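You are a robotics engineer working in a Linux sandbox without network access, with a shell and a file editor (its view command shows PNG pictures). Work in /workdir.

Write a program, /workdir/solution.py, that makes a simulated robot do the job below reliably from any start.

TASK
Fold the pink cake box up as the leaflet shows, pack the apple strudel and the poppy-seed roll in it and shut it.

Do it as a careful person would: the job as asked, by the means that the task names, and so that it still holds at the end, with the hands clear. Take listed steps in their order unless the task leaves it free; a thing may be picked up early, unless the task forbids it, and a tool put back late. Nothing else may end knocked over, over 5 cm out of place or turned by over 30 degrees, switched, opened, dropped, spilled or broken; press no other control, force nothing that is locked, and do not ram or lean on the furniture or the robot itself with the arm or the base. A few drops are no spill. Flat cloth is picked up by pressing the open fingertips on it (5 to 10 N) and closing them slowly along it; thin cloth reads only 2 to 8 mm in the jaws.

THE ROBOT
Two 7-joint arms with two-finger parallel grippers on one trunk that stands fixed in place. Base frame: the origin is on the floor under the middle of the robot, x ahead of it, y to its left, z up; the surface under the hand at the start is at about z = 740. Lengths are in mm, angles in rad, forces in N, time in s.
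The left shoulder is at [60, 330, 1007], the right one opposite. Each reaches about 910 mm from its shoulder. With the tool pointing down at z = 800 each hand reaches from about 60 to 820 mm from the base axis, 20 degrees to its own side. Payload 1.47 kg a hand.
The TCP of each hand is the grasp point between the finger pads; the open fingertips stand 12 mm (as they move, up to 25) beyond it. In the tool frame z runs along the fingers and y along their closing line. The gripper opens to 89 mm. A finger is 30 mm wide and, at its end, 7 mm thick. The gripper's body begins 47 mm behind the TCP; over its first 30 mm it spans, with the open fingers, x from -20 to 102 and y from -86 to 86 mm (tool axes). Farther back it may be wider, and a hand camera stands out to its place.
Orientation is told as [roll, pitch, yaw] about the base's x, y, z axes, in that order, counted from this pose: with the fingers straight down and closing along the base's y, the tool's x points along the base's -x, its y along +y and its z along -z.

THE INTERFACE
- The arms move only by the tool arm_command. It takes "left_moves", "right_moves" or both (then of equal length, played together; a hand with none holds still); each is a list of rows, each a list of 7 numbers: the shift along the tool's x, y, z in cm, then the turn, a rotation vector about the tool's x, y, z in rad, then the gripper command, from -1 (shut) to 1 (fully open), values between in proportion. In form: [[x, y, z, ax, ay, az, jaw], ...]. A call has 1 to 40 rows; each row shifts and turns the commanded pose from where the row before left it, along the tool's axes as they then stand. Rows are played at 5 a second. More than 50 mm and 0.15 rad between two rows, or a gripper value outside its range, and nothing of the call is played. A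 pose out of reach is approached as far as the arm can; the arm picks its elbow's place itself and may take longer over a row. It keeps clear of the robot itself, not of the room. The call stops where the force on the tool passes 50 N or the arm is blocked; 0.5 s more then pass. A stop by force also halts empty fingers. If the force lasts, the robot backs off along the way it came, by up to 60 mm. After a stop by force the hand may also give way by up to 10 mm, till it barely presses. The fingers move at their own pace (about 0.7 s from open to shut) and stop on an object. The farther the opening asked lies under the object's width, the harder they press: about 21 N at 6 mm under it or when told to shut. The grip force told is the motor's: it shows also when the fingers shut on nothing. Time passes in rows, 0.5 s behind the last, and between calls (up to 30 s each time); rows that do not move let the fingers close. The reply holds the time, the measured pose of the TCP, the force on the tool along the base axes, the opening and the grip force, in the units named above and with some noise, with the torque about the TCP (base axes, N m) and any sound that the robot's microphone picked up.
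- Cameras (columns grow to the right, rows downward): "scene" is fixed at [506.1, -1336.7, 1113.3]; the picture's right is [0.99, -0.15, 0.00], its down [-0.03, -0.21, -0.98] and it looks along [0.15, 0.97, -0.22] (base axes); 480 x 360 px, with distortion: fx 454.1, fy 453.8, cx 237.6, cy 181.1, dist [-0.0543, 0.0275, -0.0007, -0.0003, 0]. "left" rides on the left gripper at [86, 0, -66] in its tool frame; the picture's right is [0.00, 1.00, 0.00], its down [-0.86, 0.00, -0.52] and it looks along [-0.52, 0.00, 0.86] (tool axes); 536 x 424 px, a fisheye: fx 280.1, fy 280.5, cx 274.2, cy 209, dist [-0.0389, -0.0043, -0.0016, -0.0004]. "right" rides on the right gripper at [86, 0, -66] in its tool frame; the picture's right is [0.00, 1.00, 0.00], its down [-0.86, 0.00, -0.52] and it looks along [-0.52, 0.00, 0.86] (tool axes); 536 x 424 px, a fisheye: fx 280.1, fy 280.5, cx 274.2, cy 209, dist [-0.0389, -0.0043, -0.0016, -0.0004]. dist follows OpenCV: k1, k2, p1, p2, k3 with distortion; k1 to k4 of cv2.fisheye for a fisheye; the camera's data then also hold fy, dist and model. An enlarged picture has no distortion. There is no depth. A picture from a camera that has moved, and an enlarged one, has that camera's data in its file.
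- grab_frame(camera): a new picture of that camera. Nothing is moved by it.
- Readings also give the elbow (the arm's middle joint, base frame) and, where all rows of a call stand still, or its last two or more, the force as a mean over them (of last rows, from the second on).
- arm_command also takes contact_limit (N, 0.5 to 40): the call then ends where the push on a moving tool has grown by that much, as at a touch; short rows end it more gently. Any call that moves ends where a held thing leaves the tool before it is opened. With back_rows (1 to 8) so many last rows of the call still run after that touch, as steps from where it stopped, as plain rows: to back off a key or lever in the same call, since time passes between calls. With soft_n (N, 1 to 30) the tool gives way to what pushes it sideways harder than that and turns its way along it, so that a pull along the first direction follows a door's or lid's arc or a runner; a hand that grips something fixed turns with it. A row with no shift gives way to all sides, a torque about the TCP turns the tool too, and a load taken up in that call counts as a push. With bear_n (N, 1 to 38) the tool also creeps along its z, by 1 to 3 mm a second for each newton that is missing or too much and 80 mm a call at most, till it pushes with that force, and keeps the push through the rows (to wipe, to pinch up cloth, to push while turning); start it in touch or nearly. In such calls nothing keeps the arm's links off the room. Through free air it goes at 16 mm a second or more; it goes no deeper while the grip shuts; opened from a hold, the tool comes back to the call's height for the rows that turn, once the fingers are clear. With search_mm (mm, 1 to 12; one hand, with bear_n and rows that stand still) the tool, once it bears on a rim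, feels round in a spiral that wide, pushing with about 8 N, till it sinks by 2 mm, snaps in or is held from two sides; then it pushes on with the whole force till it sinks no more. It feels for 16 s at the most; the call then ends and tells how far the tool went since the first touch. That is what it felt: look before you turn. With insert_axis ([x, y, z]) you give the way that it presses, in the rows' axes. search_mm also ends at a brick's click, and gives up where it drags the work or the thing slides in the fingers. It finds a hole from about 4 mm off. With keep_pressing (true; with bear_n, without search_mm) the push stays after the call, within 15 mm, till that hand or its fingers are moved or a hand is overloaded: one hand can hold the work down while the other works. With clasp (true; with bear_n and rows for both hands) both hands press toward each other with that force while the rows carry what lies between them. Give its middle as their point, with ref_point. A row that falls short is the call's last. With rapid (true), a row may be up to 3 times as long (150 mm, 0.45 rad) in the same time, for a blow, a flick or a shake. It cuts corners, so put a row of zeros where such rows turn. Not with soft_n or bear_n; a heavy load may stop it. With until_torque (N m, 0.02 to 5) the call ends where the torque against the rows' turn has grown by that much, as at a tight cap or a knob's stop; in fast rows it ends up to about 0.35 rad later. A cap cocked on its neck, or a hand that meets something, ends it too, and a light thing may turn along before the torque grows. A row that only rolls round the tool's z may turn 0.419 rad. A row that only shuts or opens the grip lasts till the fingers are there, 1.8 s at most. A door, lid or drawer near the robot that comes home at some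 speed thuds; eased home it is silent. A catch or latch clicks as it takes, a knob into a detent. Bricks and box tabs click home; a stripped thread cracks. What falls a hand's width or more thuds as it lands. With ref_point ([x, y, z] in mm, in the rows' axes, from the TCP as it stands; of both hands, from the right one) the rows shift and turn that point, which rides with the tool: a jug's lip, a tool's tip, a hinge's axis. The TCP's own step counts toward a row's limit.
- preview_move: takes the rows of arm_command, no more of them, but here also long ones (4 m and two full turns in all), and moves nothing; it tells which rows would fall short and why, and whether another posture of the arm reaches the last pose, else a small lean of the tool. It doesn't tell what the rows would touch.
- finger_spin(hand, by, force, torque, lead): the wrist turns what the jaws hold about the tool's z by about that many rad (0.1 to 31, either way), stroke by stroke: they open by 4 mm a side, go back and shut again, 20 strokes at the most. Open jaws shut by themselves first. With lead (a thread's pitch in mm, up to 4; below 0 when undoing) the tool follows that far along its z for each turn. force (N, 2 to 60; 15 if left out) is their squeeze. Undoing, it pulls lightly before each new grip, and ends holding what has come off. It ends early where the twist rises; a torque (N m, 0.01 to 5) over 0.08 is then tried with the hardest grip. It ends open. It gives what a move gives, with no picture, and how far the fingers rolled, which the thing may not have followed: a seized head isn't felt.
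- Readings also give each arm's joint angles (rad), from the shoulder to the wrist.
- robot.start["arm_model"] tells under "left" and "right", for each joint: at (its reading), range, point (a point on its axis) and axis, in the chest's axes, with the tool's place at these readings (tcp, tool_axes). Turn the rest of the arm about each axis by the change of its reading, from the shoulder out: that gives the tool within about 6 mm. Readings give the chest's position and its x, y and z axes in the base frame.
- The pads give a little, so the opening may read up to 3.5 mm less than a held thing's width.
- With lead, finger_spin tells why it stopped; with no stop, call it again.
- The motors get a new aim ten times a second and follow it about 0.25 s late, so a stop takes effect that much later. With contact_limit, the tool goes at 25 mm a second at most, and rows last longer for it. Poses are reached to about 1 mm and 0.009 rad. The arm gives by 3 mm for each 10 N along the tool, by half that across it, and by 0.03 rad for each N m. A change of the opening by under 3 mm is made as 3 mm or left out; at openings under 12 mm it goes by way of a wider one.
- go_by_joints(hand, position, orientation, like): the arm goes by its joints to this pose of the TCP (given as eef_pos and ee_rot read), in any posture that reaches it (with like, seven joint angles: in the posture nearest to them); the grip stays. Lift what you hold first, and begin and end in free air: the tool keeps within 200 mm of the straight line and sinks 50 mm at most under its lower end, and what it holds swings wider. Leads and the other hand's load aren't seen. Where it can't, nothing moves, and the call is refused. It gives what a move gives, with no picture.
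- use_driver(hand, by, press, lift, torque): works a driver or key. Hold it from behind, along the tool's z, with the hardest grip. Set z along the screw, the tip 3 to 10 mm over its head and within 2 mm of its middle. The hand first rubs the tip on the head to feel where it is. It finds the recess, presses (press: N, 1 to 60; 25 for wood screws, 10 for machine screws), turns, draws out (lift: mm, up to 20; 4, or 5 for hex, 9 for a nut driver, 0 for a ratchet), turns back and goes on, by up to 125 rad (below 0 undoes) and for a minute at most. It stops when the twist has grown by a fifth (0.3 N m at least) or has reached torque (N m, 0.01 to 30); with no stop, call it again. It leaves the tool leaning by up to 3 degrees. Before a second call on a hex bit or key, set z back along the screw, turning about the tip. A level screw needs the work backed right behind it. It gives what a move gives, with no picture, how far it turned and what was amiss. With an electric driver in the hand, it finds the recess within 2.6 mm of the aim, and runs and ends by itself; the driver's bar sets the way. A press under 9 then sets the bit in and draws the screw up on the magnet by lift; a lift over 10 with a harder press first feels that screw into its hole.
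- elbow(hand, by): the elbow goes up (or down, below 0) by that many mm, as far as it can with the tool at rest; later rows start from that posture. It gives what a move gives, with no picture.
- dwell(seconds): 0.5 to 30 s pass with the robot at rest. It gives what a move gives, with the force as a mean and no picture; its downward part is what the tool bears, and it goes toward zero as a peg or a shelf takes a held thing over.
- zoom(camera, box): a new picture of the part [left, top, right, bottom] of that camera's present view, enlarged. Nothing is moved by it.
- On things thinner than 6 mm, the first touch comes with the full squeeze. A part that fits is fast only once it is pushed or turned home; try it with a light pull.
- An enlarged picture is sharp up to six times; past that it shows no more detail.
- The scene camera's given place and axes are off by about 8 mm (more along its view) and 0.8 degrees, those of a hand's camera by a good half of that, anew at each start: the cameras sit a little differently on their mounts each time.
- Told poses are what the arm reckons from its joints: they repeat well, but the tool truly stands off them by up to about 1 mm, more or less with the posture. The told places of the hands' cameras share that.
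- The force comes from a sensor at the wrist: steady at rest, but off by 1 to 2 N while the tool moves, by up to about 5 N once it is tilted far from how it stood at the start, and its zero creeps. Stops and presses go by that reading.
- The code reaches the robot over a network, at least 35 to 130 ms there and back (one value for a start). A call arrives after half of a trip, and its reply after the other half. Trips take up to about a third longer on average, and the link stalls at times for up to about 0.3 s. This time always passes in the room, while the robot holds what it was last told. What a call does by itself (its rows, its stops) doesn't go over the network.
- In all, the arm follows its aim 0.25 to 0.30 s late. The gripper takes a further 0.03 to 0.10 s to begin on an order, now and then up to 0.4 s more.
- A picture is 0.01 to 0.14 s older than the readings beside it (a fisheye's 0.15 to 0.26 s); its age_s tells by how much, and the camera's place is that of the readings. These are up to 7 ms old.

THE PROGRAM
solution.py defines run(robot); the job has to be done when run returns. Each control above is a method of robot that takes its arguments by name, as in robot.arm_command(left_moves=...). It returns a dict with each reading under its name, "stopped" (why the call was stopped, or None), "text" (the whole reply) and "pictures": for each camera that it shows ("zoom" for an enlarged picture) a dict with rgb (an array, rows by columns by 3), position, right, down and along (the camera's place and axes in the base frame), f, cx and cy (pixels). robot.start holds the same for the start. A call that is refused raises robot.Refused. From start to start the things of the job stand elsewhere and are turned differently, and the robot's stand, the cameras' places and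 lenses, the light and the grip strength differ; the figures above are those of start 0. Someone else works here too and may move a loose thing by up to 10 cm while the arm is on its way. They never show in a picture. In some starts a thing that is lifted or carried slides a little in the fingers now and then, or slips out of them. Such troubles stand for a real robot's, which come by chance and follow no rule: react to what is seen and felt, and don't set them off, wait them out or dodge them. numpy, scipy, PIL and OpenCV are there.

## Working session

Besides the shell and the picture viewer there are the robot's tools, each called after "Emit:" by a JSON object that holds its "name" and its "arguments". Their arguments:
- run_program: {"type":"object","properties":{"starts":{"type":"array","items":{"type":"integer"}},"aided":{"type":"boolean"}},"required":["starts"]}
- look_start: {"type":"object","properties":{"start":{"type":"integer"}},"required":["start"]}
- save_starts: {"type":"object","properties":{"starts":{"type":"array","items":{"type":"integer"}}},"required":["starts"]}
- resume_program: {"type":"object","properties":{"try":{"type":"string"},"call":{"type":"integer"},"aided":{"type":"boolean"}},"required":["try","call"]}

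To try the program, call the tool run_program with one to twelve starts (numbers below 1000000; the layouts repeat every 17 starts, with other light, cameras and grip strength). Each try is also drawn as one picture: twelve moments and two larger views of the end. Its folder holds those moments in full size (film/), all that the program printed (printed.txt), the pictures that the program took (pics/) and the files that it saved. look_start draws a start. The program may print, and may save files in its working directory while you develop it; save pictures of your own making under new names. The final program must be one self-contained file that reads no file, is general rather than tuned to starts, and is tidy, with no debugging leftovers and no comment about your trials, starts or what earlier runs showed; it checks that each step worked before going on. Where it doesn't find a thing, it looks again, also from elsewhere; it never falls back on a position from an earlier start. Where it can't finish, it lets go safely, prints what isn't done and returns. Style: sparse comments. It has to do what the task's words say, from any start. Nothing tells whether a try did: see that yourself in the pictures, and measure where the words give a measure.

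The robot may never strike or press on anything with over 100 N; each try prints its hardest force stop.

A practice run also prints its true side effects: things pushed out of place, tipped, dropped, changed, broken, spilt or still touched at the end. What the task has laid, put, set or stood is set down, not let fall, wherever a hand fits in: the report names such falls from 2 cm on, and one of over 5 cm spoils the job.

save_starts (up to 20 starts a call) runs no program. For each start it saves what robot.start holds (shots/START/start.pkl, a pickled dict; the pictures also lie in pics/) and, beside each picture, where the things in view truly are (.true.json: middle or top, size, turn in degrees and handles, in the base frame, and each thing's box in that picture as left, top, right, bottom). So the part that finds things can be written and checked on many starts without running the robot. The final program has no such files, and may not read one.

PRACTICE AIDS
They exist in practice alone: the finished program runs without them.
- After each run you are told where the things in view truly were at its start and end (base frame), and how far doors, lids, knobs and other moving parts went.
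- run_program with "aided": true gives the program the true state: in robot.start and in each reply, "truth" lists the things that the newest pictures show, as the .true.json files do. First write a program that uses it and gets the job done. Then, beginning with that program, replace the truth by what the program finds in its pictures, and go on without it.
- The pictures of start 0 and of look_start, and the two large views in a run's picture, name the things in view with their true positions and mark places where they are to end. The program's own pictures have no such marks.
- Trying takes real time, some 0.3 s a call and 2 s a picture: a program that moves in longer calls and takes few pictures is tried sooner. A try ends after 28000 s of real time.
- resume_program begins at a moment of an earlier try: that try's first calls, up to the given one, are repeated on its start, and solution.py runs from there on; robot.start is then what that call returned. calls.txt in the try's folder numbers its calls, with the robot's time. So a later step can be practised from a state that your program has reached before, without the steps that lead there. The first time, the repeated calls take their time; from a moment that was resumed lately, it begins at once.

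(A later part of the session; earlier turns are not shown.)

```bash
cd /workdir; sed -n 400,720p my/c_job.py; cat my/d_run.py; cat my/dev.py
```

```text
        box = self.box
        inward, ahead = box.way(1, 0), box.way(0, 1)
        R = leaning(leaning(upright(-ahead), ahead, self.lean_along('left', box.at(-40, -212, 0), ahead, 20)), inward, 5)
        self.ready('left', (box.at(-140, -190, 140), R, 0), (40, -232), 25, 7 * inward)
        self.fold_over('left', 'near wing', Crease(box.at(-87, -205, 0), inward, 39), R, 158 + more)

    def fold_far_wing(self, more):
        box = self.box
        inward, back = box.way(-1, 0), box.way(0, -1)
        R = leaning(leaning(upright(back), back, 15), inward, 12)
        self.ready('right', (box.at(140, -270, 140), R, 0), (-30, -185), 25, 7 * inward)
        self.fold_over('right', 'far wing', Crease(box.at(87, -210, 0), inward, 39), R, 158 + more, 50 * back)

    def fold_flap(self, more):
        box = self.box
        inward = box.way(0, 1)
        R = leaning(leaning(upright(box.way(1, 0)), box.way(-1, 0), 17), inward, 5)
        self.ready('right', (box.at(-25, -380, 140), R, 0), (-30, -185), 25, 7 * inward)
        self.fold_over('right', 'flap', Crease(box.at(-25, -327.5, 0), inward, 39.5), R, 130 + more)

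    def behind_lid(self, hinge, angle, radius, lean):
        """The right fingers' leading corner on a circle round the hinge (y, z), with the tool leaning back."""
        back = self.box.way(0, -1)
        R = leaning(upright(back), back, lean)
        return self.box.at(0, hinge[0] - radius * cos(angle), hinge[1] + radius * sin(angle)) - R @ vec(-15, 0, tip_length(0)), R, 0

    def raise_lid(self, more):
        """Swings the lid up and creases the back wall against the ears."""
        box = self.box
        inward = box.way(0, 1)
        R = leaning(upright(-inward), inward, 3)
        self.ready('right', (box.at(0, -355, 140), R, 0), (-20, 40), 22, 4 * inward)
        if box.angles['lid'] < 5:
            self.pry_up('right', Crease(box.at(0, -144.5, 0), inward, 184.5), R, 10, 150, gap=28, least=-1)
        lid, wall = partial(self.behind_lid, (-146, 1.5)), partial(self.behind_lid, (-96.5, 1.5))
        self.go('right', lid(20, 235, 25), lid(7, 215, 35), lid(8.5, 165, 40), *[lid(a, 160, 45) for a in range(16, 80, 10)],
                lid(76, 42, 42), step=15)
        dbg(self, 'lid up', 'right')
        self.go('right', *[wall(a, np.interp(a, (40, 60), (74, 79)), np.interp(a, (40, 96), (42, 25)))
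                           for a in (44, 52, 60, 68, 76, 84, 90, 96)], step=6)
        dbg(self, 'wall up', 'right')
        self.wait(5)
        self.go('right', *[wall(a, 81, 35) for a in (80, 65, 50)], wall(25, 160, 40), wall(34, 235, 30), wall(47, 340, 15))

    def lower_lid(self):
        """Pushes the back wall up and the lid over until the wings are in, while the left fingers keep the box from sliding."""
        box = self.box
        ahead = box.way(0, 1)
        R = leaning(upright(box.way(1, 0)), ahead, 30)
        lid, wall, top = (partial(self.behind_lid, hinge) for hinge in ((-138, 27), (-96.5, 1.5), (-96.5, 51)))
        self.travel('right', lid(60, 320, 20))
        stop = box.at(0, 99, 38) - tip_corner(R, -ahead), R, 0
        self.lower('left', stop)
        self.confirm(self.box, self.look('left'))
        self.go('left', stop)
        self.go('right', lid(35, 260, 35), lid(35, 230, 35))
        self.go('right', lid(40, 150, 45), *[lid(a, 150, 45) for a in range(50, 91, 10)], lid(88, 42, 35), step=15)
        dbg(self, 'lid up', 'right')
        self.go('right', *[wall(a, 80, np.interp(a, (60, 116), (35, 10))) for a in (66, 74, 82, 90, 96, 102, 108, 112, 116)], step=8)
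        dbg(self, 'wall up', 'right')
        self.go('right', top(152, 43, 10), top(158, 46, 10), step=4)
        dbg(self, 'lid down', 'right')

    def fork(self, ajar, bend):
        """The left fingers astride the flap's crease: one tip on the lid, the other on the flap."""
        lid, flap = self.box.way(0, cos(ajar)) + sin(ajar) * Z, self.box.way(0, cos(bend - ajar)) - sin(bend - ajar) * Z
        hinge = self.box.way(1, 0)
        on_flap = 24 * flap + CARD / 2 * np.cross(hinge, flap)
        on_lid = CARD / 2 * np.cross(hinge, lid)
        along = (on_flap - on_lid) @ lid
        on_lid += (along - np.sqrt(FORK ** 2 - (on_flap - on_lid) @ (on_flap - on_lid) + along ** 2)) * lid
        across = unit(on_lid - on_flap)
        R = np.array([hinge, across, np.cross(hinge, across)]).T
        return self.box.at(0, -96.5, 49.5) + 183 * lid + (on_lid + on_flap) / 2 - tip_length(FORK) * R[:, 2], R, FORK

    def tuck_flap(self):
        """The left hand takes the lid over and tucks the flap in, while the right one backs the box."""
        ahead, bend = self.box.way(0, 1), min(50, self.box.angles['flap'] - 20)
        self.shift('left', 45 * ahead + 70 * Z)
        self.go('left', raised(self.fork(30, bend), 50))
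        self.go('left', *[self.fork(ajar, bend) for ajar in (30, 26, 22, 18)], step=10)
        dbg(self, 'forked', 'left')
        wall = partial(self.behind_lid, (-96.5, 1.5))
        self.go('right', wall(95, 90, 15), wall(75, 70, 25), wall(70, 42, 25), wall(86, 40, 25), step=10)
        dbg(self, 'backed', 'right')
        self.go('left', *[self.fork(18, b) for b in np.linspace(bend, 110, 8)])
        dbg(self, 'bent', 'left')
        self.go('left', *[self.fork(ajar, 110) for ajar in (16, 14, 12, 10.5, 9.5)])
        dbg(self, 'tucked', 'left')
        self.go('left', *[self.fork(*pose) for pose in ((9.5, 95), (9, 80), (8.5, 65), (7.5, 50), (6, 35), (4, 20))])
        dbg(self, 'free', 'left')

    def shut_lid(self, more):
        if self.box.angles['lid'] < 78:
            self.lower_lid()
            self.tuck_flap()
        else:
            self.park('right')
            self.travel('left', self.fork(40, 15))
            self.go('left', self.fork(15, 15))
        self.go('left', self.fork(0, 15), *[self.against('left', self.fork(-2, 15), (3 + more / 2) * Z)] * 2, step=6)
        self.wait(20)
        dbg(self, 'pressed', 'left')
        self.go('left', self.fork(4, 15), step=4)
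        dbg(self, 'released', 'left')
        self.shift('right', 15 * self.box.way(0, -1))
        dbg(self, 'unbacked', 'right')


class Packing(Folding):
    """Carries the pastries low with the left hand, in a grip too light to dent them."""

    def gripping(self):
        forces = []
        for _ in range(4):
            self.wait(0.5)
            forces.append(self.now['left_finger_force'])
        print('   grip', self.width('left'), np.round(np.mean(forces), 1), self.force('left'))
        return np.mean(forces) > 0.7 and abs(self.width('left') - GRIP) < 6

    def carry_on(self, hand):
        """A soft thing in a light grip is at times told as lost while it is still there."""
        super().carry_on(hand)
        if hand == 'left' and self.aim[hand][2] == GRIP and not self.gripping():
            raise Upset('the pastry is not in the fingers')

    def tool_for(self, place, yaw, pitch):
        """Tool axes for a grip across a pastry, pitched along it and rolled as far as the reach needs, and that roll."""
        along, across = turn(Z, yaw).T[:2]
        wrist = (place - self.arm['left'].shoulder) * vec(1, 1, 0) - 271 * sin(pitch) * along
        inward = -across * np.sign(across @ wrist + 1e-9)
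        roll = next((a for a in range(25) if np.linalg.norm(wrist + 271 * sin(a) * inward) < 700), 25)
        return leaning(leaning(upright(along), -along, pitch), inward, roll), roll

    def touch_down(self, pose, leeway, **options):
        """Lowers the hand to the pose, or until it is borne a little above it."""
        for allowed in (3, 3, leeway):
            try:
                return self.go('left', pose, **options)
            except Upset:
                short = self.aim['left'][0][2] - pose[0][2]
                self.shift('left', 1.5 * Z)
                if short < allowed:
                    return
        raise Upset('something is in the way of the fingers')

    def pack(self, pastry, y):
        box, slot = self.box, self.box.at(0, y, 0)
        if pastry.way(1, 0) @ (pastry.origin - self.arm['left'].shoulder) < 0:
            pastry.yaw += 180
        pastry.yaw = (pastry.yaw + 180) % 360 - 180
        leans = [(self.lean_needed('left', p, 695), along) for p, along in ((pastry.origin, pastry.way(1, 0)), (slot, box.way(1, 0)))]
        pitch = max(-lean * way @ along for (way, lean), along in leans)
        askew = self.tool_for(pastry.origin, pastry.yaw, pitch)[1]
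        reach = 12 - 15 * sin(pitch) - 33 * sin(askew) - tip_length(GRIP)

        def hand(place, yaw, height=None, opening=GRIP):
            """The pose in which the pastry lies at the place, or is carried over it at the height."""
            R, roll = self.tool_for(place, yaw, pitch)
            if height is not None:
                place = vec(*place[:2], COUNTER + height + 26 * sin(roll))
            return place + 15 * Z + reach * R[:, 2], R, opening

        def between(start, end):
            return [hand(start[0] + s * (end[0] - start[0]), start[1] + s * (end[1] - start[1]), CARRIED) for s in np.linspace(0, 1, 7)]

        def set_down(place, yaw):
            self.go('left', raised(hand(place, yaw), 22), step=8, contact_limit=2.5)
            self.touch_down(hand(place, yaw), 20, step=2, contact_limit=2)
            dbg(self, 'down', 'left')
            pastry.origin, pastry.yaw = place, yaw

        self.travel('left', hand(pastry.origin, pastry.yaw, 150, 68))
        self.go('left', hand(pastry.origin, pastry.yaw, 100, 68))
        view = self.look('left')
        centre(pastry, view)
        self.confirm(pastry, view, 2.5)
        home = pastry.origin, pastry.yaw
        self.go('left', hand(*home, 70, 68))
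        self.touch_down(hand(*home, opening=68), 15, contact_limit=3)
        try:
            self.go('left', (*self.aim['left'][:2], GRIP))
            if not self.gripping():
                raise Upset(f'the {pastry.name} is not in the fingers')
            if askew > 9:
                # Fingers that lean sideways cannot lift it, but they can draw it nearer.
                across = pastry.way(0, 1)
                nearer = across * np.sign(across @ (self.arm['left'].shoulder - pastry.origin)) * min(271 * (sin(askew) - sin(3)), 80)
                self.shift('left', nearer, step=6)
                pastry.origin = pastry.origin + nearer
                dbg(self, 'drawn', 'left')
                return
            self.go('left', raised(self.aim['left'], 12), hand(*home, CARRIED), step=12)
            self.go('left', *between(home, (slot, box.yaw)), step=25)
            pastry.origin, pastry.yaw = box.at(0, y, CARRIED), box.yaw
            view = self.look('left')
            shifts, pink = lengthwise(view, pastry, view.pink, 1)
            ahead = shifts[np.argmax(pink > 0.65)] - 3
            dbg(self, 'in hand', None, ahead)
            if abs(ahead) > 24:
                raise Upset(f'the {pastry.name} is not seen between the fingers and over the box')
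            ahead -= np.clip(ahead, -2, 2)
            pastry.origin = pastry.at(ahead, 0, 0)
            view.known = view.known * (1 - cv2.dilate(view.draw(pastry), np.ones((15, 15))))
            self.confirm(box, view)
            self.go('left', hand(box.at(-ahead, y, 0), box.yaw, CARRIED))
            set_down(box.at(-ahead, y, CARD), box.yaw)
        except Upset:
            p, R, _ = self.aim['left']
            if self.gripping():
                self.go('left', *between((p, np.degrees(np.arctan2(R[1, 0], R[0, 0]))), home), step=25)
                set_down(*home)
            raise
        finally:
            self.go('left', (*self.aim['left'][:2], 60))
            self.wait(0.5)
            self.shift('left', 45 * Z, step=15)
            self.shift('left', 70 * Z)

    def packed(self, pastry, y):
        x, at, _ = self.box.local(pastry.origin)
        return abs(x) < 10 and abs(at - y) < 10 and abs(sin(pastry.yaw - self.box.yaw)) < 0.12


class Job(Packing):
    def attempt(self, action):
        for attempt in range(4):
            try:
                if attempt:
                    self.clear()
                return action()
            except Upset as upset:
                print('Once more:', upset)
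        raise Failed('a step kept going wrong')

    def work(self, action, least, *folds):
        """Repeats the action until the folds are seen to stand at the least angle, harder where they fell a little short."""
        more = 0
        for attempt in range(6):
            try:
                if attempt:
                    self.clear()
                    self.inspect(*folds)
                    short = least - min(self.box.angles[panels[0]] for panels in folds)
                    if short <= 0:
                        return
                    more += 5 * (short < 15)
                if attempt < 5:
                    if not self.box.angles['lid']:
                        self.place(self.goal, 12 if attempt else 25)
                    action(more)
            except Upset as upset:
                print('Once more:', upset)
        raise Failed(f'the {folds[0][0]} does not stay folded')

    def move_box(self, reach, nearest):
        """Slides the box to where both hands reach it and `reach` mm ahead of it are clear of the pastries' board."""
        board = min(p.at(x, y, 0)[1] for p in self.pastries for x in (-95, 95) for y in (-33, 33))
        # A panel that ends flush with the counter gives the fingers no purchase: it must overhang or lie well inside.
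        self.goal = Frame(self.edge + (105 if self.edge > 385 else 178), min(nearest, board - reach), 0)
        self.place(self.goal)

    def lay_out(self):
        self.survey()
        self.calibrate('right')
        self.move_box(228, -200)
        self.calibrate('left')
        self.inspect()

    def fold_tray(self):
        for name in SIDES:
            self.work(partial(self.fold_side, name), 80, [name + ' side'])
        for end in ('back', 'front'):
            self.work(partial(self.fold_ears, end), EAR_FOLDED, *[[f'{name} {end} ear'] for name in SIDES])
        for _ in range(3):
            if not self.locked:
                self.work(self.fold_front, 80, FRONT)
        if not self.locked:
            raise Failed("the front wall's tabs do not go into their slots")
        self.box.angles.update(dict.fromkeys((*FRONT, 'near side', 'far side', 'near front ear', 'far front ear'), 90.0))

    def fold_lid(self):
        self.attempt(partial(self.move_box, 120, -120))
        self.work(self.fold_near_wing, 86, ['near wing'])
        self.work(self.fold_far_wing, 86, ['far wing'])
        self.work(self.fold_flap, 62, ['flap'])
        self.work(self.raise_lid, 15, BACK)

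    def pack_all(self):
        def pack(pastry, y):
            for _ in range(4):
                self.inspect()
                self.find(pastry)
                if self.packed(pastry, y):
                    return
                self.pack(pastry, y)
            raise Upset(f'the {pastry.name} does not lie in its place')

        self.pastries.sort(key=lambda p: np.linalg.norm(p.origin - self.arm['left'].shoulder))
        for pastry, y in zip(self.pastries, (-42, 32)):
            self.attempt(partial(pack, pastry, y))

    def shut(self):
        self.attempt(self.inspect)
        self.work(self.shut_lid, 86, BACK)

    def let_go(self):
        for step in (self.clear, *[partial(self.park, hand) for hand in HANDS]):
            try:
                step()
            except Upset as upset:
                print('While drawing back:', upset)


def run(robot):
    job = Job(robot)
    to_do = [('finding the blank and sliding it into reach', partial(job.attempt, job.lay_out)),
             ('folding the sides, the ears and the front wall', job.fold_tray),
             ('folding the wings, the flap and the back wall', job.fold_lid),
             ('packing the pastries', job.pack_all),
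             ('shutting the lid', job.shut)]
    try:
        while to_do:
            to_do[0][1]()
            to_do.pop(0)
        print('The box is folded, packed and shut.')
    except Failed as failure:
        print(f'Given up, as {failure}. Not done:', '; '.join(name for name, _ in to_do))
    job.let_go()


# ---- development only ----
from PIL import Image
import builtins
def print(*a):
    with open('log.txt', 'a') as f: builtins.print(*a, file=f)
    if str(a[0]).startswith(('Once', 'Given', 'The box', 'While', '>')): builtins.print(*a)
np.set_printoptions(precision=1, suppress=True, linewidth=200)
MODEL = {'left': {'at': [0.67108, -0.30072, -0.26512, 2.22599, -0.08343, 1.20794, -2.69461], 'range': [[-3.05433, 3.05433], [-2.02458, 2.05949], [-3.05433, 3.05433], [-0.05236, 3.15905], [-3.05433, 3.05433], [-1.65806, 3.10669], [-3.05433, 3.05433]], 'point': [[60.0, 330.0, 0.0], [60.0, 330.0, 0.0], [-8.0, 384.0, 279.9], [38.5, 364.6, 294.9], [354.7, 220.2, 245.4], [354.7, 220.2, 245.4], [423.3, 187.4, 148.3]], 'axis': [[0.0, 0.0, -1.0], [0.6218, 0.7832, 0.0], [0.2319, -0.1841, -0.9551], [0.4041, 0.9114, -0.0776], [-0.843, 0.404, 0.3553], [0.4323, 0.9017, 0.0004], [0.0002, -0.0005, 1.0]], 'slides': [False, False, False, False, False, False, False], 'tcp': [423.2, 187.5, -1.5], 'tool_axes': [[-1.0, 0.0, 0.0002], [0.0, 1.0, 0.0005], [-0.0002, 0.0005, -1.0]]}, 'right': {'at': [1.39155, -0.5681, -0.7957, 2.07939, -0.39567, 1.48772, -2.42793], 'range': [[-3.05433, 3.05433], [-2.02458, 2.05949], [-3.05433, 3.05433], [-0.05236, 3.15905], [-3.05433, 3.05433], [-1.65806, 3.10669], [-3.05433, 3.05433]], 'point': [[60.0, -330.0, 0.0], [60.0, -330.0, 0.0], [31.9, -485.1, 247.0], [74.3, -461.3, 266.7], [356.0, -256.2, 310.1], [356.0, -256.2, 310.1], [413.5, -206.3, 213.2]], 'axis':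 [[0.0, 0.0, 1.0], [-0.984, 0.1783, 0.0], [-0.0959, -0.5294, 0.8429], [-0.5813, 0.7172, 0.3843], [0.7525, 0.6535, -0.0816], [-0.6557, 0.755, 0.0002], [0.001, 0.0011, -1.0]], 'slides': [False, False, False, False, False, False, False], 'tcp': [413.7, -206.1, 63.4], 'tool_axes': [[-1.0, -0.0015, -0.001], [-0.0015, 1.0, 0.0011], [0.001, 0.0011, -1.0]]}}
TRUTH = {}
_note = Motion.note
def _dev_note(self, reply):
    for t in reply.get('truth') or []:
        TRUTH[t['name'].replace('pink cake box ', '')] = t
    extra = [l for l in reply.get('text', '').split('\n') if 'approached' in l or 'clear of' in l]
    if extra: print('  !', extra[0][:230], [np.round(reply[h + '_joint angles'], 2).tolist() for h in HANDS if extra[0].startswith(h)])
    if reply.get('stopped'): print('  STOP', str(reply['stopped'])[:200])
    for l in reply.get('text', '').split('\n'):
        if any(w in l for w in ('sound', 'click', 'heard', 'thud', 'crack')): print('  SOUND', l[:150])
    return _note(self, reply)
Motion.note = _dev_note
def angles():
    b = TRUTH.get('pink cake box')
    if not b: return ''
    if not hasattr(angles, 'last'): angles.last = {}
    new = {n: round(t['now']) for n, t in TRUTH.items() if 'now' in t}
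    changed = [n for n in new if abs(new[n] - angles.last.get(n, 0)) > 1]
    angles.last.update({n: new[n] for n in changed})
    short = lambda n: n.replace('right', 'R').replace('left', 'L').replace('front', 'f').replace('back', 'b').replace(' ', '')
    return ' '.join(f"{short(n)}={t['now']:.0f}" for n, t in TRUTH.items() if n in changed) + f" |{b['centre'][0]:.0f} {b['centre'][1]:.0f} {(b['yaw'] + 360) % 360 - 180:.0f}" + (f" z={b['centre'][2]} tilt={b['tilt']}" if b['tilt'] or b['centre'][2] > 742 else '')
def dbg(job, label, hand=None, *more):
    s = ''
    if hand:
        p, _ = job.pose(hand); B = job.box.R
        s = f"p={B.T @ (p - job.box.origin)} e={B.T @ (p - job.aim[hand][0])} F={B.T @ job.force(hand)} w={job.width(hand)}"
    print(f"{job.now['time']:.0f}", label, s, *more, angles())

import pickle, time as _time
NAMES = {n: n.replace('near', 'right').replace('far', 'left').replace('wing', 'lid wing').replace('flap', 'lid flap') for n in Box.PANELS}
def true_box(T=None):
    T = T or TRUTH
    if 'pink cake box' not in T: return None
    b = T['pink cake box']; box = Box(*b['centre'][:2], (b['yaw'] + 360) % 360 - 180)
    for n, m in NAMES.items():
        if m in T and 'now' in T[m]: box.angles[n] = T[m]['now'] if abs(T[m]['now']) > 0.3 else 0.0
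    return box
LOG = {'n': 0, 'calls': 0}
_look = Sight.look
def _dev_look(self, hand):
    view = _look(self, hand)
    LOG['n'] += 1
    import traceback
    who = '_'.join(f.name for f in traceback.extract_stack()[:-1] if f.name not in ('run', '<module>', 'work', 'attempt', 'watch', 'ready', '<lambda>') and f.filename == _look.__code__.co_filename and not f.name.startswith('_dev'))
    pickle.dump(dict(picture=view.lens, hand=hand, mount=self.mount[hand].copy(), wood=self.wood[hand], truth=dict(TRUTH), fresh=[t['name'] for t in self.now.get('truth') or []], who=who,
                     box=(self.box.origin, self.box.yaw, dict(self.box.angles)), pastries=[(p.name, p.origin, p.yaw) for p in self.pastries], time=self.now['time']), open(f"v{LOG['n']:03d}.pkl", 'wb'))
    return view
Sight.look = _dev_look
_fit = fit
def fit(thing, views, loose=None, mounts=(), **k):
    r = _fit(thing, views, loose, mounts, **k)
    if loose is None and not mounts and not k and isinstance(thing, Box): return r
    s = f"    v{LOG['n']} {thing.name[:5]} share={r[0]:.2f} doubt={r[1]:.1f}"
    if isinstance(thing, Box):
        t = true_box()
        s += f" err={np.r_[thing.origin[:2] - t.origin[:2], thing.yaw - t.yaw]}" if t else f" at={np.r_[thing.origin[:2], thing.yaw]}"
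        if loose: s += ' ' + ' '.join(f"{n}={a:.0f}" + (f"/{t.angles[n]:.0f}" if t else '') for n, a in thing.angles.items() if (abs(a - t.angles[n]) > 4 if t else abs(a - fit.last.get(n, 0)) > 3))
        if loose: fit.last = dict(thing.angles)
        if len(mounts): s += f" mount={mounts[0]}"
    elif thing.name in TRUTH:
        t = TRUTH[thing.name]; s += f" err={thing.origin + 15 * Z - t['centre']} {(thing.yaw - t['yaw']) % 180 - 90:.0f}"
    else: s += f" at={thing.origin} {thing.yaw:.0f}"
    print(s)
    return r
fit.last = {}
def save_state(job, name):
    pickle.dump({k: getattr(job, k, None) for k in ('mount', 'wood', 'edge')} | dict(box=(job.box.origin, job.box.yaw, job.box.angles), goal=job.goal.origin,
                pastries=[(p.name, p.origin, p.yaw) for p in job.pastries]), open(name + '.state', 'wb'))
def make(robot, state=None):
    robot.start.setdefault('arm_model', MODEL)
    robot.start.setdefault('chest position', [0, 0, 1007.1])
    job = Job(robot); job.note({'text': '', **robot.start})
    if state:
        d = pickle.loads(state)
        job.mount, job.wood, job.edge, job.goal = d['mount'], d['wood'], d['edge'], Frame(*d['goal'][:2], 0)
        job.box.origin, job.box.yaw, job.box.angles = d['box']
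        job.pastries = [Pastry(n, o[0], o[1], y, o[2]) for n, o, y in d['pastries']]
    return job

_inspect = Sight.inspect
def _dev_inspect(self, *a, **k):
    _inspect(self, *a, **k)
    if hasattr(self, 'goal'): save_state(self, f"t{self.now['time']:07.1f}")
Sight.inspect = _dev_inspect
```

View /workdir/my/leaf.png

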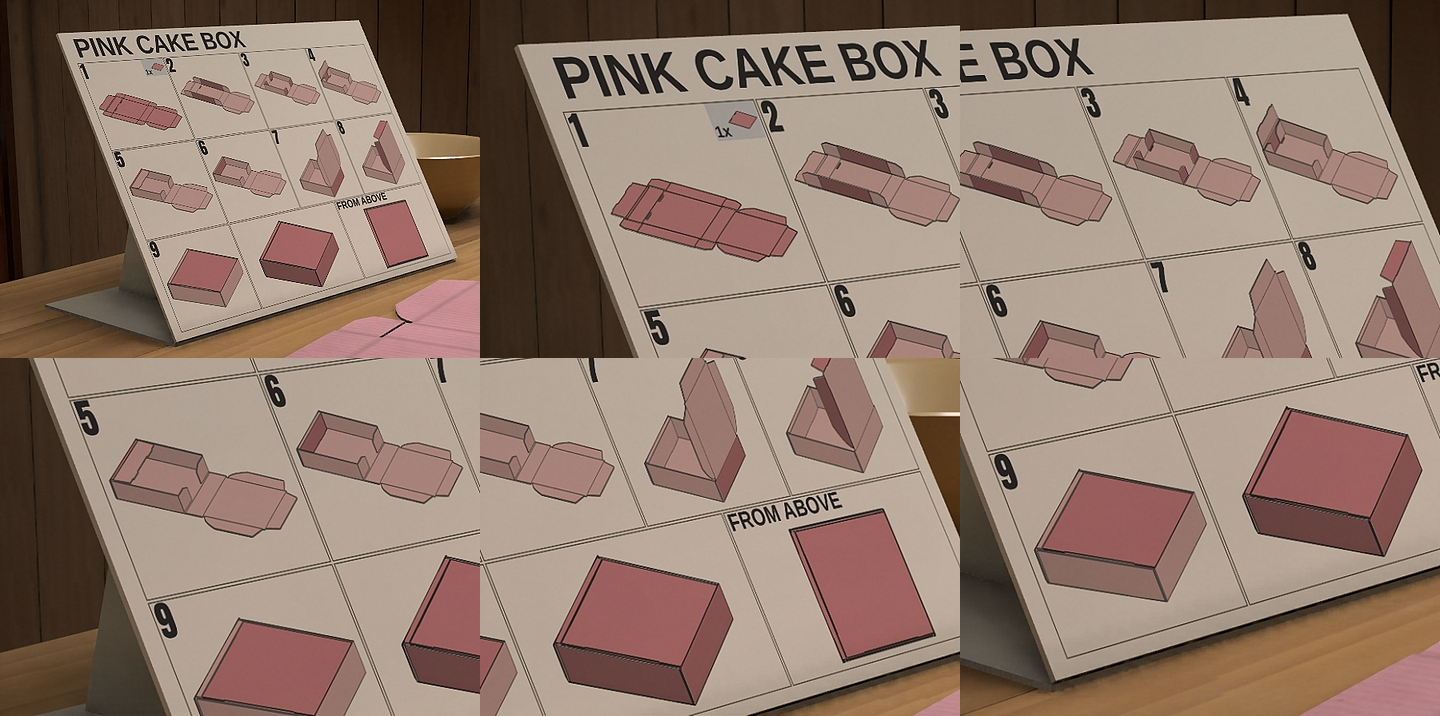

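```bash
cd /workdir; cat > my/final.sh <<'EOF'
#!/bin/bash
cd /workdir
cat my/a_motion.py my/b_vision.py my/c_job.py my/d_run.py | grep -v -E "^\s*dbg\(|print\('   " > solution.py
python3 -m py_compile solution.py && python3 -m pyflakes solution.py 2>/dev/null; grep -n -E "dbg|truth|open\(" solution.py; wc solution.py
EOF
chmod +x my/final.sh; my/final.sh; cp my/c_job.py my/c_job_v4.py; cp solution.py my/solution_v4.py; ls runs | tail -5
```

```text
 1240  7575 60719 solution.py
077_start13
077_start16
077_start2
077_start7
077_start9
```

Emit:
{"name": "run_program", "arguments": {"starts": [17,20,23,42,49,31]}}

```text
start 17: the program ran to its end; ended at 787 s after 407 calls; force stops 0; side effects: none; picture: runs/078_start17/film.png
truly, at the start (base frame, mm): pink cake box middle [607.0, -113.0, 741.0], turned 175.0 degrees; apple strudel middle [800.0, 210.0, 769.0], turned -145.0 degrees; pink cake box inside top [607.0, -115.0, 743.0], turned 175.0 degrees; poppy-seed roll middle [731.0, 162.0, 769.0], turned -145.0 degrees; pink cake box right back ear middle [482.0, -223.0, 741.0], turned to 0.0 degrees (shut 90.0, open 0.0); pink cake box back wall middle [597.0, -234.0, 741.0], turned to -0.0 degrees (shut 90.0, open 0.0); pink cake box right lid wing middle [481.0, -343.0, 741.0], turned to 0.0 degrees (shut 90.0, open 0.0); pink cake box right side middle [492.0, -104.0, 741.0], turned to 0.0 degrees (shut 90.0, open 0.0); pink cake box lid middle [587.0, -349.0, 741.0], turned to 0.0 degrees (shut 90.0, open 0.0); pink cake box left back ear middle [712.0, -243.0, 741.0], turned to 0.0 degrees (shut 90.0, open 0.0); pink cake box left lid wing middle [692.0, -361.0, 741.0], turned to 0.0 degrees (shut 90.0, open 0.0); pink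 cake box right front ear middle [502.0, 18.0, 741.0], turned to -0.0 degrees (shut 90.0, open 0.0); pink cake box lid flap middle [578.0, -459.0, 741.0], turned to 0.0 degrees (shut 90.0, open 0.0); pink cake box left side middle [722.0, -123.0, 741.0], turned to 0.0 degrees (shut 90.0, open 0.0); pink cake box front wall middle [617.0, 7.0, 741.0], turned to -0.0 degrees (shut 90.0, open 0.0); pink cake box wall top middle [619.0, 34.0, 741.0], turned to -0.0 degrees (shut 90.0, open 0.0)
truly, at the end (base frame, mm): pink cake box middle [519.0, -127.0, 741.0], turned -180.0 degrees; apple strudel middle [518.0, -95.0, 758.0], turned -90.0 degrees; pink cake box inside top [519.0, -128.0, 743.0], turned -180.0 degrees; poppy-seed roll middle [518.0, -170.0, 758.0], turned -90.0 degrees; pink cake box right back ear middle [455.0, -220.0, 765.0], turned to 89.4 degrees (shut 90.0, open 0.0); pink cake box back wall middle [520.0, -224.0, 766.0], turned to 87.4 degrees (shut 90.0, open 0.0)
truly, parts that move: pink cake box right back ear turns from 90 (shut) to 0 (open) degrees: 0 at the start, -68.2 to 164.3 on the way, 89.4 at the end; pink cake box back wall turns from 90 (shut) to 0 (open) degrees: -0 at the start, -0.2 to 90.5 on the way, 87.4 at the end; pink cake box right lid wing turns from 90 (shut) to 0 (open) degrees: 0 at the start, 0 to 157.5 on the way, 90 at the end; pink cake box right side turns from 90 (shut) to 0 (open) degrees: 0 at the start, -0.1 to 157.7 on the way, 90 at the end; pink cake box lid turns from 90 (shut) to 0 (open) degrees: 0 at the start, -0.4 to 93.2 on the way, 93.2 at the end; pink cake box left back ear turns from 90 (shut) to 0 (open) degrees: 0 at the start, -76.6 to 165.5 on the way, 89.4 at the end; pink cake box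 left lid wing turns from 90 (shut) to 0 (open) degrees: 0 at the start, 0 to 156.7 on the way, 89.2 at the end; pink cake box right front ear turns from 90 (shut) to 0 (open) degrees: -0 at the start, -68.3 to 164.2 on the way, 89.6 at the end
The box is folded, packed and shut.

start 20: the program ran to its end; ended at 809 s after 431 calls; force stops 0; side effects: none; picture: runs/078_start20/film.png
truly, at the start (base frame, mm): pink cake box middle [570.0, -228.0, 741.0], turned 152.0 degrees; apple strudel middle [696.0, 137.0, 769.0], turned -106.0 degrees; pink cake box inside top [569.0, -229.0, 743.0], turned 152.0 degrees; poppy-seed roll middle [672.0, 57.0, 769.0], turned -106.0 degrees; pink cake box right back ear middle [412.0, -280.0, 741.0], turned to 0.0 degrees (shut 90.0, open 0.0); pink cake box back wall middle [514.0, -335.0, 741.0], turned to -0.0 degrees (shut 90.0, open 0.0); pink cake box right side middle [468.0, -174.0, 741.0], turned to 0.0 degrees (shut 90.0, open 0.0); pink cake box right lid wing middle [365.0, -390.0, 741.0], turned to 0.0 degrees (shut 90.0, open 0.0); pink cake box lid middle [460.0, -437.0, 741.0], turned to -0.0 degrees (shut 90.0, open 0.0); pink cake box left back ear middle [616.0, -388.0, 741.0], turned to 0.0 degrees (shut 90.0, open 0.0); pink cake box left side middle [673.0, -282.0, 741.0], turned to 0.0 degrees (shut 90.0, open 0.0); pink cake box right front ear middle [525.0, -66.0, 741.0], turned to -0.0 degrees (shut 90.0, open 0.0); pink cake box front wall middle [627.0, -121.0, 741.0], turned to -0.0 degrees (shut 90.0, open 0.0); pink cake box left lid wing middle [552.0, -489.0, 741.0], turned to 0.0 degrees (shut 90.0, open 0.0); pink cake box wall top middle [639.0, -97.0,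 741.0], turned to -0.0 degrees (shut 90.0, open 0.0); pink cake box lid flap middle [408.0, -535.0, 741.0], turned to 0.0 degrees (shut 90.0, open 0.0)
truly, at the end (base frame, mm): pink cake box middle [516.0, -135.0, 741.0], turned 180.0 degrees; apple strudel middle [516.0, -178.0, 758.0], turned -91.0 degrees; pink cake box inside top [516.0, -136.0, 743.0], turned 180.0 degrees; poppy-seed roll middle [515.0, -103.0, 758.0], turned -91.0 degrees; pink cake box right back ear middle [451.0, -228.0, 765.0], turned to 89.4 degrees (shut 90.0, open 0.0); pink cake box back wall middle [516.0, -232.0, 766.0], turned to 87.5 degrees (shut 90.0, open 0.0); pink cake box left back ear middle [580.0, -228.0, 766.0], turned to 89.4 degrees (shut 90.0, open 0.0)
truly, parts that move: pink cake box right back ear turns from 90 (shut) to 0 (open) degrees: 0 at the start, -66.8 to 164.8 on the way, 89.4 at the end; pink cake box back wall turns from 90 (shut) to 0 (open) degrees: -0 at the start, -0.1 to 90.5 on the way, 87.5 at the end; pink cake box right side turns from 90 (shut) to 0 (open) degrees: 0 at the start, -0.2 to 157.3 on the way, 90.1 at the end; pink cake box right lid wing turns from 90 (shut) to 0 (open) degrees: 0 at the start, -0.1 to 157.7 on the way, 91.3 at the end; pink cake box lid turns from 90 (shut) to 0 (open) degrees: -0 at the start, -0.4 to 93.7 on the way, 93.7 at the end; pink cake box left back ear turns from 90 (shut) to 0 (open) degrees: 0 at the start, -75.9 to 164.6 on the way, 89.4 at the end; pink cake box left side turns from 90 (shut) to 0 (open) degrees: 0 at the start, 0 to 160.1 on the way, 89.7 at the end; pink cake box right front ear turns from 90 (shut) to 0 (open) degrees: -0 at the start, -66.9 to 165.8 on the way, 89.6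 at the end
The box is folded, packed and shut.

start 23: the program ran to its end; ended at 859 s after 485 calls; force stops 0; side effects: none; picture: runs/078_start23/film.png
truly, at the start (base frame, mm): pink cake box middle [588.0, -74.0, 741.0], turned -169.0 degrees; apple strudel middle [830.0, 161.0, 769.0], turned -180.0 degrees; pink cake box inside top [589.0, -76.0, 743.0], turned -169.0 degrees; poppy-seed roll middle [746.0, 161.0, 769.0], turned -180.0 degrees; pink cake box inner wall middle [556.0, 98.0, 741.0], turned to 0.0 degrees (shut 90.0, open 0.0); pink cake box right back ear middle [497.0, -214.0, 741.0], turned to 0.0 degrees (shut 90.0, open 0.0); pink cake box wall top middle [561.0, 71.0, 741.0], turned to -0.0 degrees (shut 90.0, open 0.0); pink cake box right side middle [475.0, -95.0, 741.0], turned to 0.0 degrees (shut 90.0, open 0.0); pink cake box right front ear middle [452.0, 25.0, 741.0], turned to -0.0 degrees (shut 90.0, open 0.0); pink cake box front wall middle [566.0, 45.0, 741.0], turned to -0.0 degrees (shut 90.0, open 0.0); pink cake box right lid wing middle [528.0, -329.0, 741.0], turned to 0.0 degrees (shut 90.0, open 0.0); pink cake box back wall middle [611.0, -193.0, 741.0], turned to -0.0 degrees (shut 90.0, open 0.0); pink cake box left front ear middle [679.0, 67.0, 741.0], turned to -0.0 degrees (shut 90.0, open 0.0); pink cake box lid middle [632.0, -306.0, 741.0], turned to 0.0 degrees (shut 90.0, open 0.0); cooling board middle [788.0, 161.0, 747.0], turned -180.0 degrees; pink cake box left back ear middle [724.0, -171.0, 741.0], turned to 0.0 degrees (shut 90.0, open 0.0)
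truly, at the end (base frame, mm): pink cake box middle [513.0, -126.0, 741.0], turned -179.0 degrees; apple strudel middle [510.0, -95.0, 758.0], turned -89.0 degrees; pink cake box inside top [513.0, -128.0, 743.0], turned -179.0 degrees; poppy-seed roll middle [512.0, -169.0, 758.0], turned -89.0 degrees; pink cake box right back ear middle [450.0, -221.0, 766.0], turned to 89.4 degrees (shut 90.0, open 0.0); pink cake box back wall middle [515.0, -224.0, 766.0], turned to 87.4 degrees (shut 90.0, open 0.0)
truly, parts that move: pink cake box inner wall turns from 90 (shut) to 0 (open) degrees: 0 at the start, 0 to 101 on the way, 86.1 at the end; pink cake box right back ear turns from 90 (shut) to 0 (open) degrees: 0 at the start, -66.1 to 163.5 on the way, 89.4 at the end; pink cake box wall top turns from 90 (shut) to 0 (open) degrees: -0 at the start, -0 to 98 on the way, 93.1 at the end; pink cake box right side turns from 90 (shut) to 0 (open) degrees: 0 at the start, -0.4 to 157 on the way, 89.8 at the end; pink cake box right front ear turns from 90 (shut) to 0 (open) degrees: -0 at the start, -66.1 to 165.2 on the way, 89.6 at the end; pink cake box front wall turns from 90 (shut) to 0 (open) degrees: -0 at the start, -0 to 90.6 on the way, 89.4 at the end; pink cake box right lid wing turns from 90 (shut) to 0 (open) degrees: 0 at the start, -0.1 to 156.2 on the way, 90 at the end; pink cake box back wall turns from 90 (shut) to 0 (open) degrees: -0 at the start, -0.2 to 90.5 on the way, 87.4 at the end
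Once more: the apple strudel was not found
The box is folded, packed and shut.

start 42: the program ran to its end; ended at 889 s after 476 calls; force stops 0; side effects: none; picture: runs/078_start42/film.png
truly, at the start (base frame, mm): pink cake box middle [637.0, -379.0, 741.0], turned 139.0 degrees; apple strudel middle [598.0, 17.0, 769.0], turned 93.0 degrees; pink cake box inside top [636.0, -380.0, 743.0], turned 139.0 degrees; poppy-seed roll middle [594.0, 101.0, 769.0], turned 93.0 degrees; cooling board middle [596.0, 59.0, 747.0], turned 93.0 degrees; pink cake box right back ear middle [471.0, -394.0, 741.0], turned to 0.0 degrees (shut 90.0, open 0.0); pink cake box right lid wing middle [401.0, -491.0, 741.0], turned to 0.0 degrees (shut 90.0, open 0.0); pink cake box right side middle [550.0, -303.0, 741.0], turned to 0.0 degrees (shut 90.0, open 0.0); pink cake box back wall middle [558.0, -470.0, 741.0], turned to -0.0 degrees (shut 90.0, open 0.0); pink cake box lid middle [483.0, -558.0, 741.0], turned to 0.0 degrees (shut 90.0, open 0.0); pink cake box right front ear middle [630.0, -210.0, 741.0], turned to -0.0 degrees (shut 90.0, open 0.0); pink cake box lid flap middle [411.0, -642.0, 741.0], turned to 0.0 degrees (shut 90.0, open 0.0); pink cake box left back ear middle [646.0, -545.0, 741.0], turned to 0.0 degrees (shut 90.0, open 0.0); pink cake box left lid wing middle [561.0, -629.0, 741.0], turned to 0.0 degrees (shut 90.0, open 0.0)
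truly, at the end (base frame, mm): pink cake box middle [514.0, -153.0, 741.0], turned 179.0 degrees; apple strudel middle [515.0, -121.0, 758.0], turned 89.0 degrees; pink cake box inside top [513.0, -154.0, 743.0], turned 179.0 degrees; poppy-seed roll middle [514.0, -196.0, 758.0], turned 89.0 degrees; pink cake box right back ear middle [447.0, -245.0, 765.0], turned to 89.4 degrees (shut 90.0, open 0.0); pink cake box back wall middle [512.0, -250.0, 766.0], turned to 87.5 degrees (shut 90.0, open 0.0); pink cake box left back ear middle [576.0, -247.0, 765.0], turned to 89.4 degrees (shut 90.0, open 0.0)
truly, parts that move: pink cake box right back ear turns from 90 (shut) to 0 (open) degrees: 0 at the start, -70.7 to 163.7 on the way, 89.4 at the end; pink cake box right lid wing turns from 90 (shut) to 0 (open) degrees: 0 at the start, -0.5 to 161.2 on the way, 93.7 at the end; pink cake box right side turns from 90 (shut) to 0 (open) degrees: 0 at the start, -0.6 to 158.4 on the way, 89.9 at the end; pink cake box back wall turns from 90 (shut) to 0 (open) degrees: -0 at the start, -0.1 to 90.5 on the way, 87.5 at the end; pink cake box lid turns from 90 (shut) to 0 (open) degrees: 0 at the start, -0.3 to 93.8 on the way, 93.8 at the end; pink cake box right front ear turns from 90 (shut) to 0 (open) degrees: -0 at the start, -70.7 to 163.5 on the way, 89.6 at the end; pink cake box lid flap turns from 90 (shut) to 0 (open) degrees: 0 at the start, 0 to 134.2 on the way, 85.9 at the end; pink cake box left back ear turns from 90 (shut) to 0 (open) degrees: 0 at the start, -76.3 to 166.4 on the way, 89.4 at the end
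Once more: the fingers lost the panel's edge
The box is folded, packed and shut.

start 49: the program ran to its end; ended at 681 s after 383 calls; force stops 0; side effects: none; picture: runs/078_start49/film.png
truly, at the start (base frame, mm): pink cake box middle [631.0, -222.0, 741.0], turned 169.0 degrees; apple strudel middle [695.0, 54.0, 769.0], turned 110.0 degrees; pink cake box inside top [630.0, -224.0, 743.0], turned 169.0 degrees; poppy-seed roll middle [667.0, 133.0, 769.0], turned 110.0 degrees; pink cake box right back ear middle [495.0, -319.0, 741.0], turned to 0.0 degrees (shut 90.0, open 0.0); pink cake box right side middle [517.0, -201.0, 741.0], turned to 0.0 degrees (shut 90.0, open 0.0); pink cake box back wall middle [608.0, -341.0, 741.0], turned to -0.0 degrees (shut 90.0, open 0.0); pink cake box right lid wing middle [482.0, -438.0, 741.0], turned to 0.0 degrees (shut 90.0, open 0.0); pink cake box right front ear middle [540.0, -80.0, 741.0], turned to -0.0 degrees (shut 90.0, open 0.0); pink cake box lid middle [587.0, -454.0, 741.0], turned to 0.0 degrees (shut 90.0, open 0.0); pink cake box front wall middle [653.0, -104.0, 741.0], turned to -0.0 degrees (shut 90.0, open 0.0); pink cake box left back ear middle [722.0, -362.0, 741.0], turned to 0.0 degrees (shut 90.0, open 0.0); pink cake box left side middle [744.0, -244.0, 741.0], turned to 0.0 degrees (shut 90.0, open 0.0); pink cake box wall top middle [658.0, -77.0, 741.0], turned to -0.0 degrees (shut 90.0, open 0.0); pink cake box inner wall middle [663.0, -50.0, 741.0], turned to 0.0 degrees (shut 90.0, open 0.0); pink cake box left lid wing middle [690.0, -477.0, 741.0], turned to 0.0 degrees (shut 90.0, open 0.0)
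truly, at the end (base frame, mm): pink cake box middle [563.0, -126.0, 741.0], turned 178.0 degrees; apple strudel middle [694.0, 54.0, 769.0], turned 109.0 degrees; pink cake box inside top [563.0, -128.0, 743.0], turned 178.0 degrees; poppy-seed roll middle [666.0, 134.0, 769.0], turned 109.0 degrees; pink cake box lid flap middle [558.0, -341.0, 938.0], turned to 77.9 degrees (shut 90.0, open 0.0); pink cake box right lid wing middle [473.0, -293.0, 858.0], turned to 94.5 degrees (shut 90.0, open 0.0); pink cake box lid middle [559.0, -310.0, 846.0], turned to 28.7 degrees (shut 90.0, open 0.0); pink cake box right back ear middle [496.0, -220.0, 765.0], turned to 85.2 degrees (shut 90.0, open 0.0); pink cake box back wall middle [560.0, -243.0, 754.0], turned to 31.1 degrees (shut 90.0, open 0.0)
truly, parts that move: pink cake box right back ear turns from 90 (shut) to 0 (open) degrees: 0 at the start, -67.8 to 164.2 on the way, 85.2 at the end; pink cake box right side turns from 90 (shut) to 0 (open) degrees: 0 at the start, -0.2 to 157.6 on the way, 90.1 at the end; pink cake box back wall turns from 90 (shut) to 0 (open) degrees: -0 at the start, -0.2 to 70.3 on the way, 31.1 at the end; pink cake box right lid wing turns from 90 (shut) to 0 (open) degrees: 0 at the start, -0.5 to 162.4 on the way, 94.5 at the end; pink cake box right front ear turns from 90 (shut) to 0 (open) degrees: -0 at the start, -67.8 to 165.8 on the way, 89.6 at the end; pink cake box lid turns from 90 (shut) to 0 (open) degrees: 0 at the start, -0.2 to 62.2 on the way, 28.7 at the end; pink cake box front wall turns from 90 (shut) to 0 (open) degrees: -0 at the start, -0.1 to 90.6 on the way, 89.4 at the end; pink cake box left back ear turns from 90 (shut) to 0 (open) degrees: 0 at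 the start, -76.3 to 166.7 on the way, 85.3 at the end
Once more: the apple strudel was not found
Once more: the apple strudel was not found
Once more: the apple strudel was not found
Once more: the apple strudel was not found
Given up, as a step kept going wrong. Not done: packing the pastries; shutting the lid

start 31: the program ran to its end; ended at 800 s after 408 calls; force stops 0; side effects: none; picture: runs/078_start31/film.png
truly, at the start (base frame, mm): pink cake box middle [572.0, -300.0, 741.0], turned -179.0 degrees; apple strudel middle [593.0, 68.0, 769.0], turned -4.0 degrees; pink cake box inside top [572.0, -302.0, 743.0], turned -179.0 degrees; poppy-seed roll middle [677.0, 62.0, 769.0], turned -4.0 degrees; pink cake box right back ear middle [459.0, -422.0, 741.0], turned to 0.0 degrees (shut 90.0, open 0.0); pink cake box right side middle [457.0, -302.0, 741.0], turned to 0.0 degrees (shut 90.0, open 0.0); pink cake box back wall middle [575.0, -421.0, 741.0], turned to -0.0 degrees (shut 90.0, open 0.0); pink cake box right lid wing middle [471.0, -542.0, 741.0], turned to 0.0 degrees (shut 90.0, open 0.0); pink cake box lid middle [577.0, -536.0, 741.0], turned to 0.0 degrees (shut 90.0, open 0.0); pink cake box right front ear middle [454.0, -180.0, 741.0], turned to -0.0 degrees (shut 90.0, open 0.0); pink cake box front wall middle [570.0, -179.0, 741.0], turned to -0.0 degrees (shut 90.0, open 0.0); pink cake box left back ear middle [690.0, -418.0, 741.0], turned to 0.0 degrees (shut 90.0, open 0.0); pink cake box left side middle [688.0, -298.0, 741.0], turned to 0.0 degrees (shut 90.0, open 0.0); pink cake box wall top middle [569.0, -152.0, 741.0], turned to -0.0 degrees (shut 90.0, open 0.0); pink cake box left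 lid wing middle [683.0, -537.0, 741.0], turned to 0.0 degrees (shut 90.0, open 0.0); pink cake box inner wall middle [569.0, -125.0, 741.0], turned to 0.0 degrees (shut 90.0, open 0.0)
truly, at the end (base frame, mm): pink cake box middle [506.0, -154.0, 741.0], turned -178.0 degrees; apple strudel middle [508.0, -197.0, 758.0], turned 91.0 degrees; pink cake box inside top [506.0, -156.0, 743.0], turned -178.0 degrees; poppy-seed roll middle [506.0, -122.0, 758.0], turned 91.0 degrees; pink cake box right back ear middle [444.0, -250.0, 765.0], turned to 89.4 degrees (shut 90.0, open 0.0); pink cake box back wall middle [509.0, -252.0, 766.0], turned to 87.4 degrees (shut 90.0, open 0.0); pink cake box left back ear middle [573.0, -246.0, 765.0], turned to 89.4 degrees (shut 90.0, open 0.0)
truly, parts that move: pink cake box right back ear turns from 90 (shut) to 0 (open) degrees: 0 at the start, -68 to 164.8 on the way, 89.4 at the end; pink cake box right side turns from 90 (shut) to 0 (open) degrees: 0 at the start, -0.2 to 157.6 on the way, 90.2 at the end; pink cake box back wall turns from 90 (shut) to 0 (open) degrees: -0 at the start, -0.1 to 90.5 on the way, 87.4 at the end; pink cake box right lid wing turns from 90 (shut) to 0 (open) degrees: 0 at the start, -0.1 to 156.1 on the way, 88.7 at the end; pink cake box lid turns from 90 (shut) to 0 (open) degrees: 0 at the start, -0.3 to 93.3 on the way, 93.3 at the end; pink cake box right front ear turns from 90 (shut) to 0 (open) degrees: -0 at the start, -68.1 to 166.8 on the way, 89.6 at the end; pink cake box front wall turns from 90 (shut) to 0 (open) degrees: -0 at the start, -0.1 to 90.6 on the way, 89.4 at the end; pink cake box left back ear turns from 90 (shut) to 0 (open) degrees: 0 at the start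, -76 to 166.3 on the way, 89.4 at the end
The box is folded, packed and shut.
```

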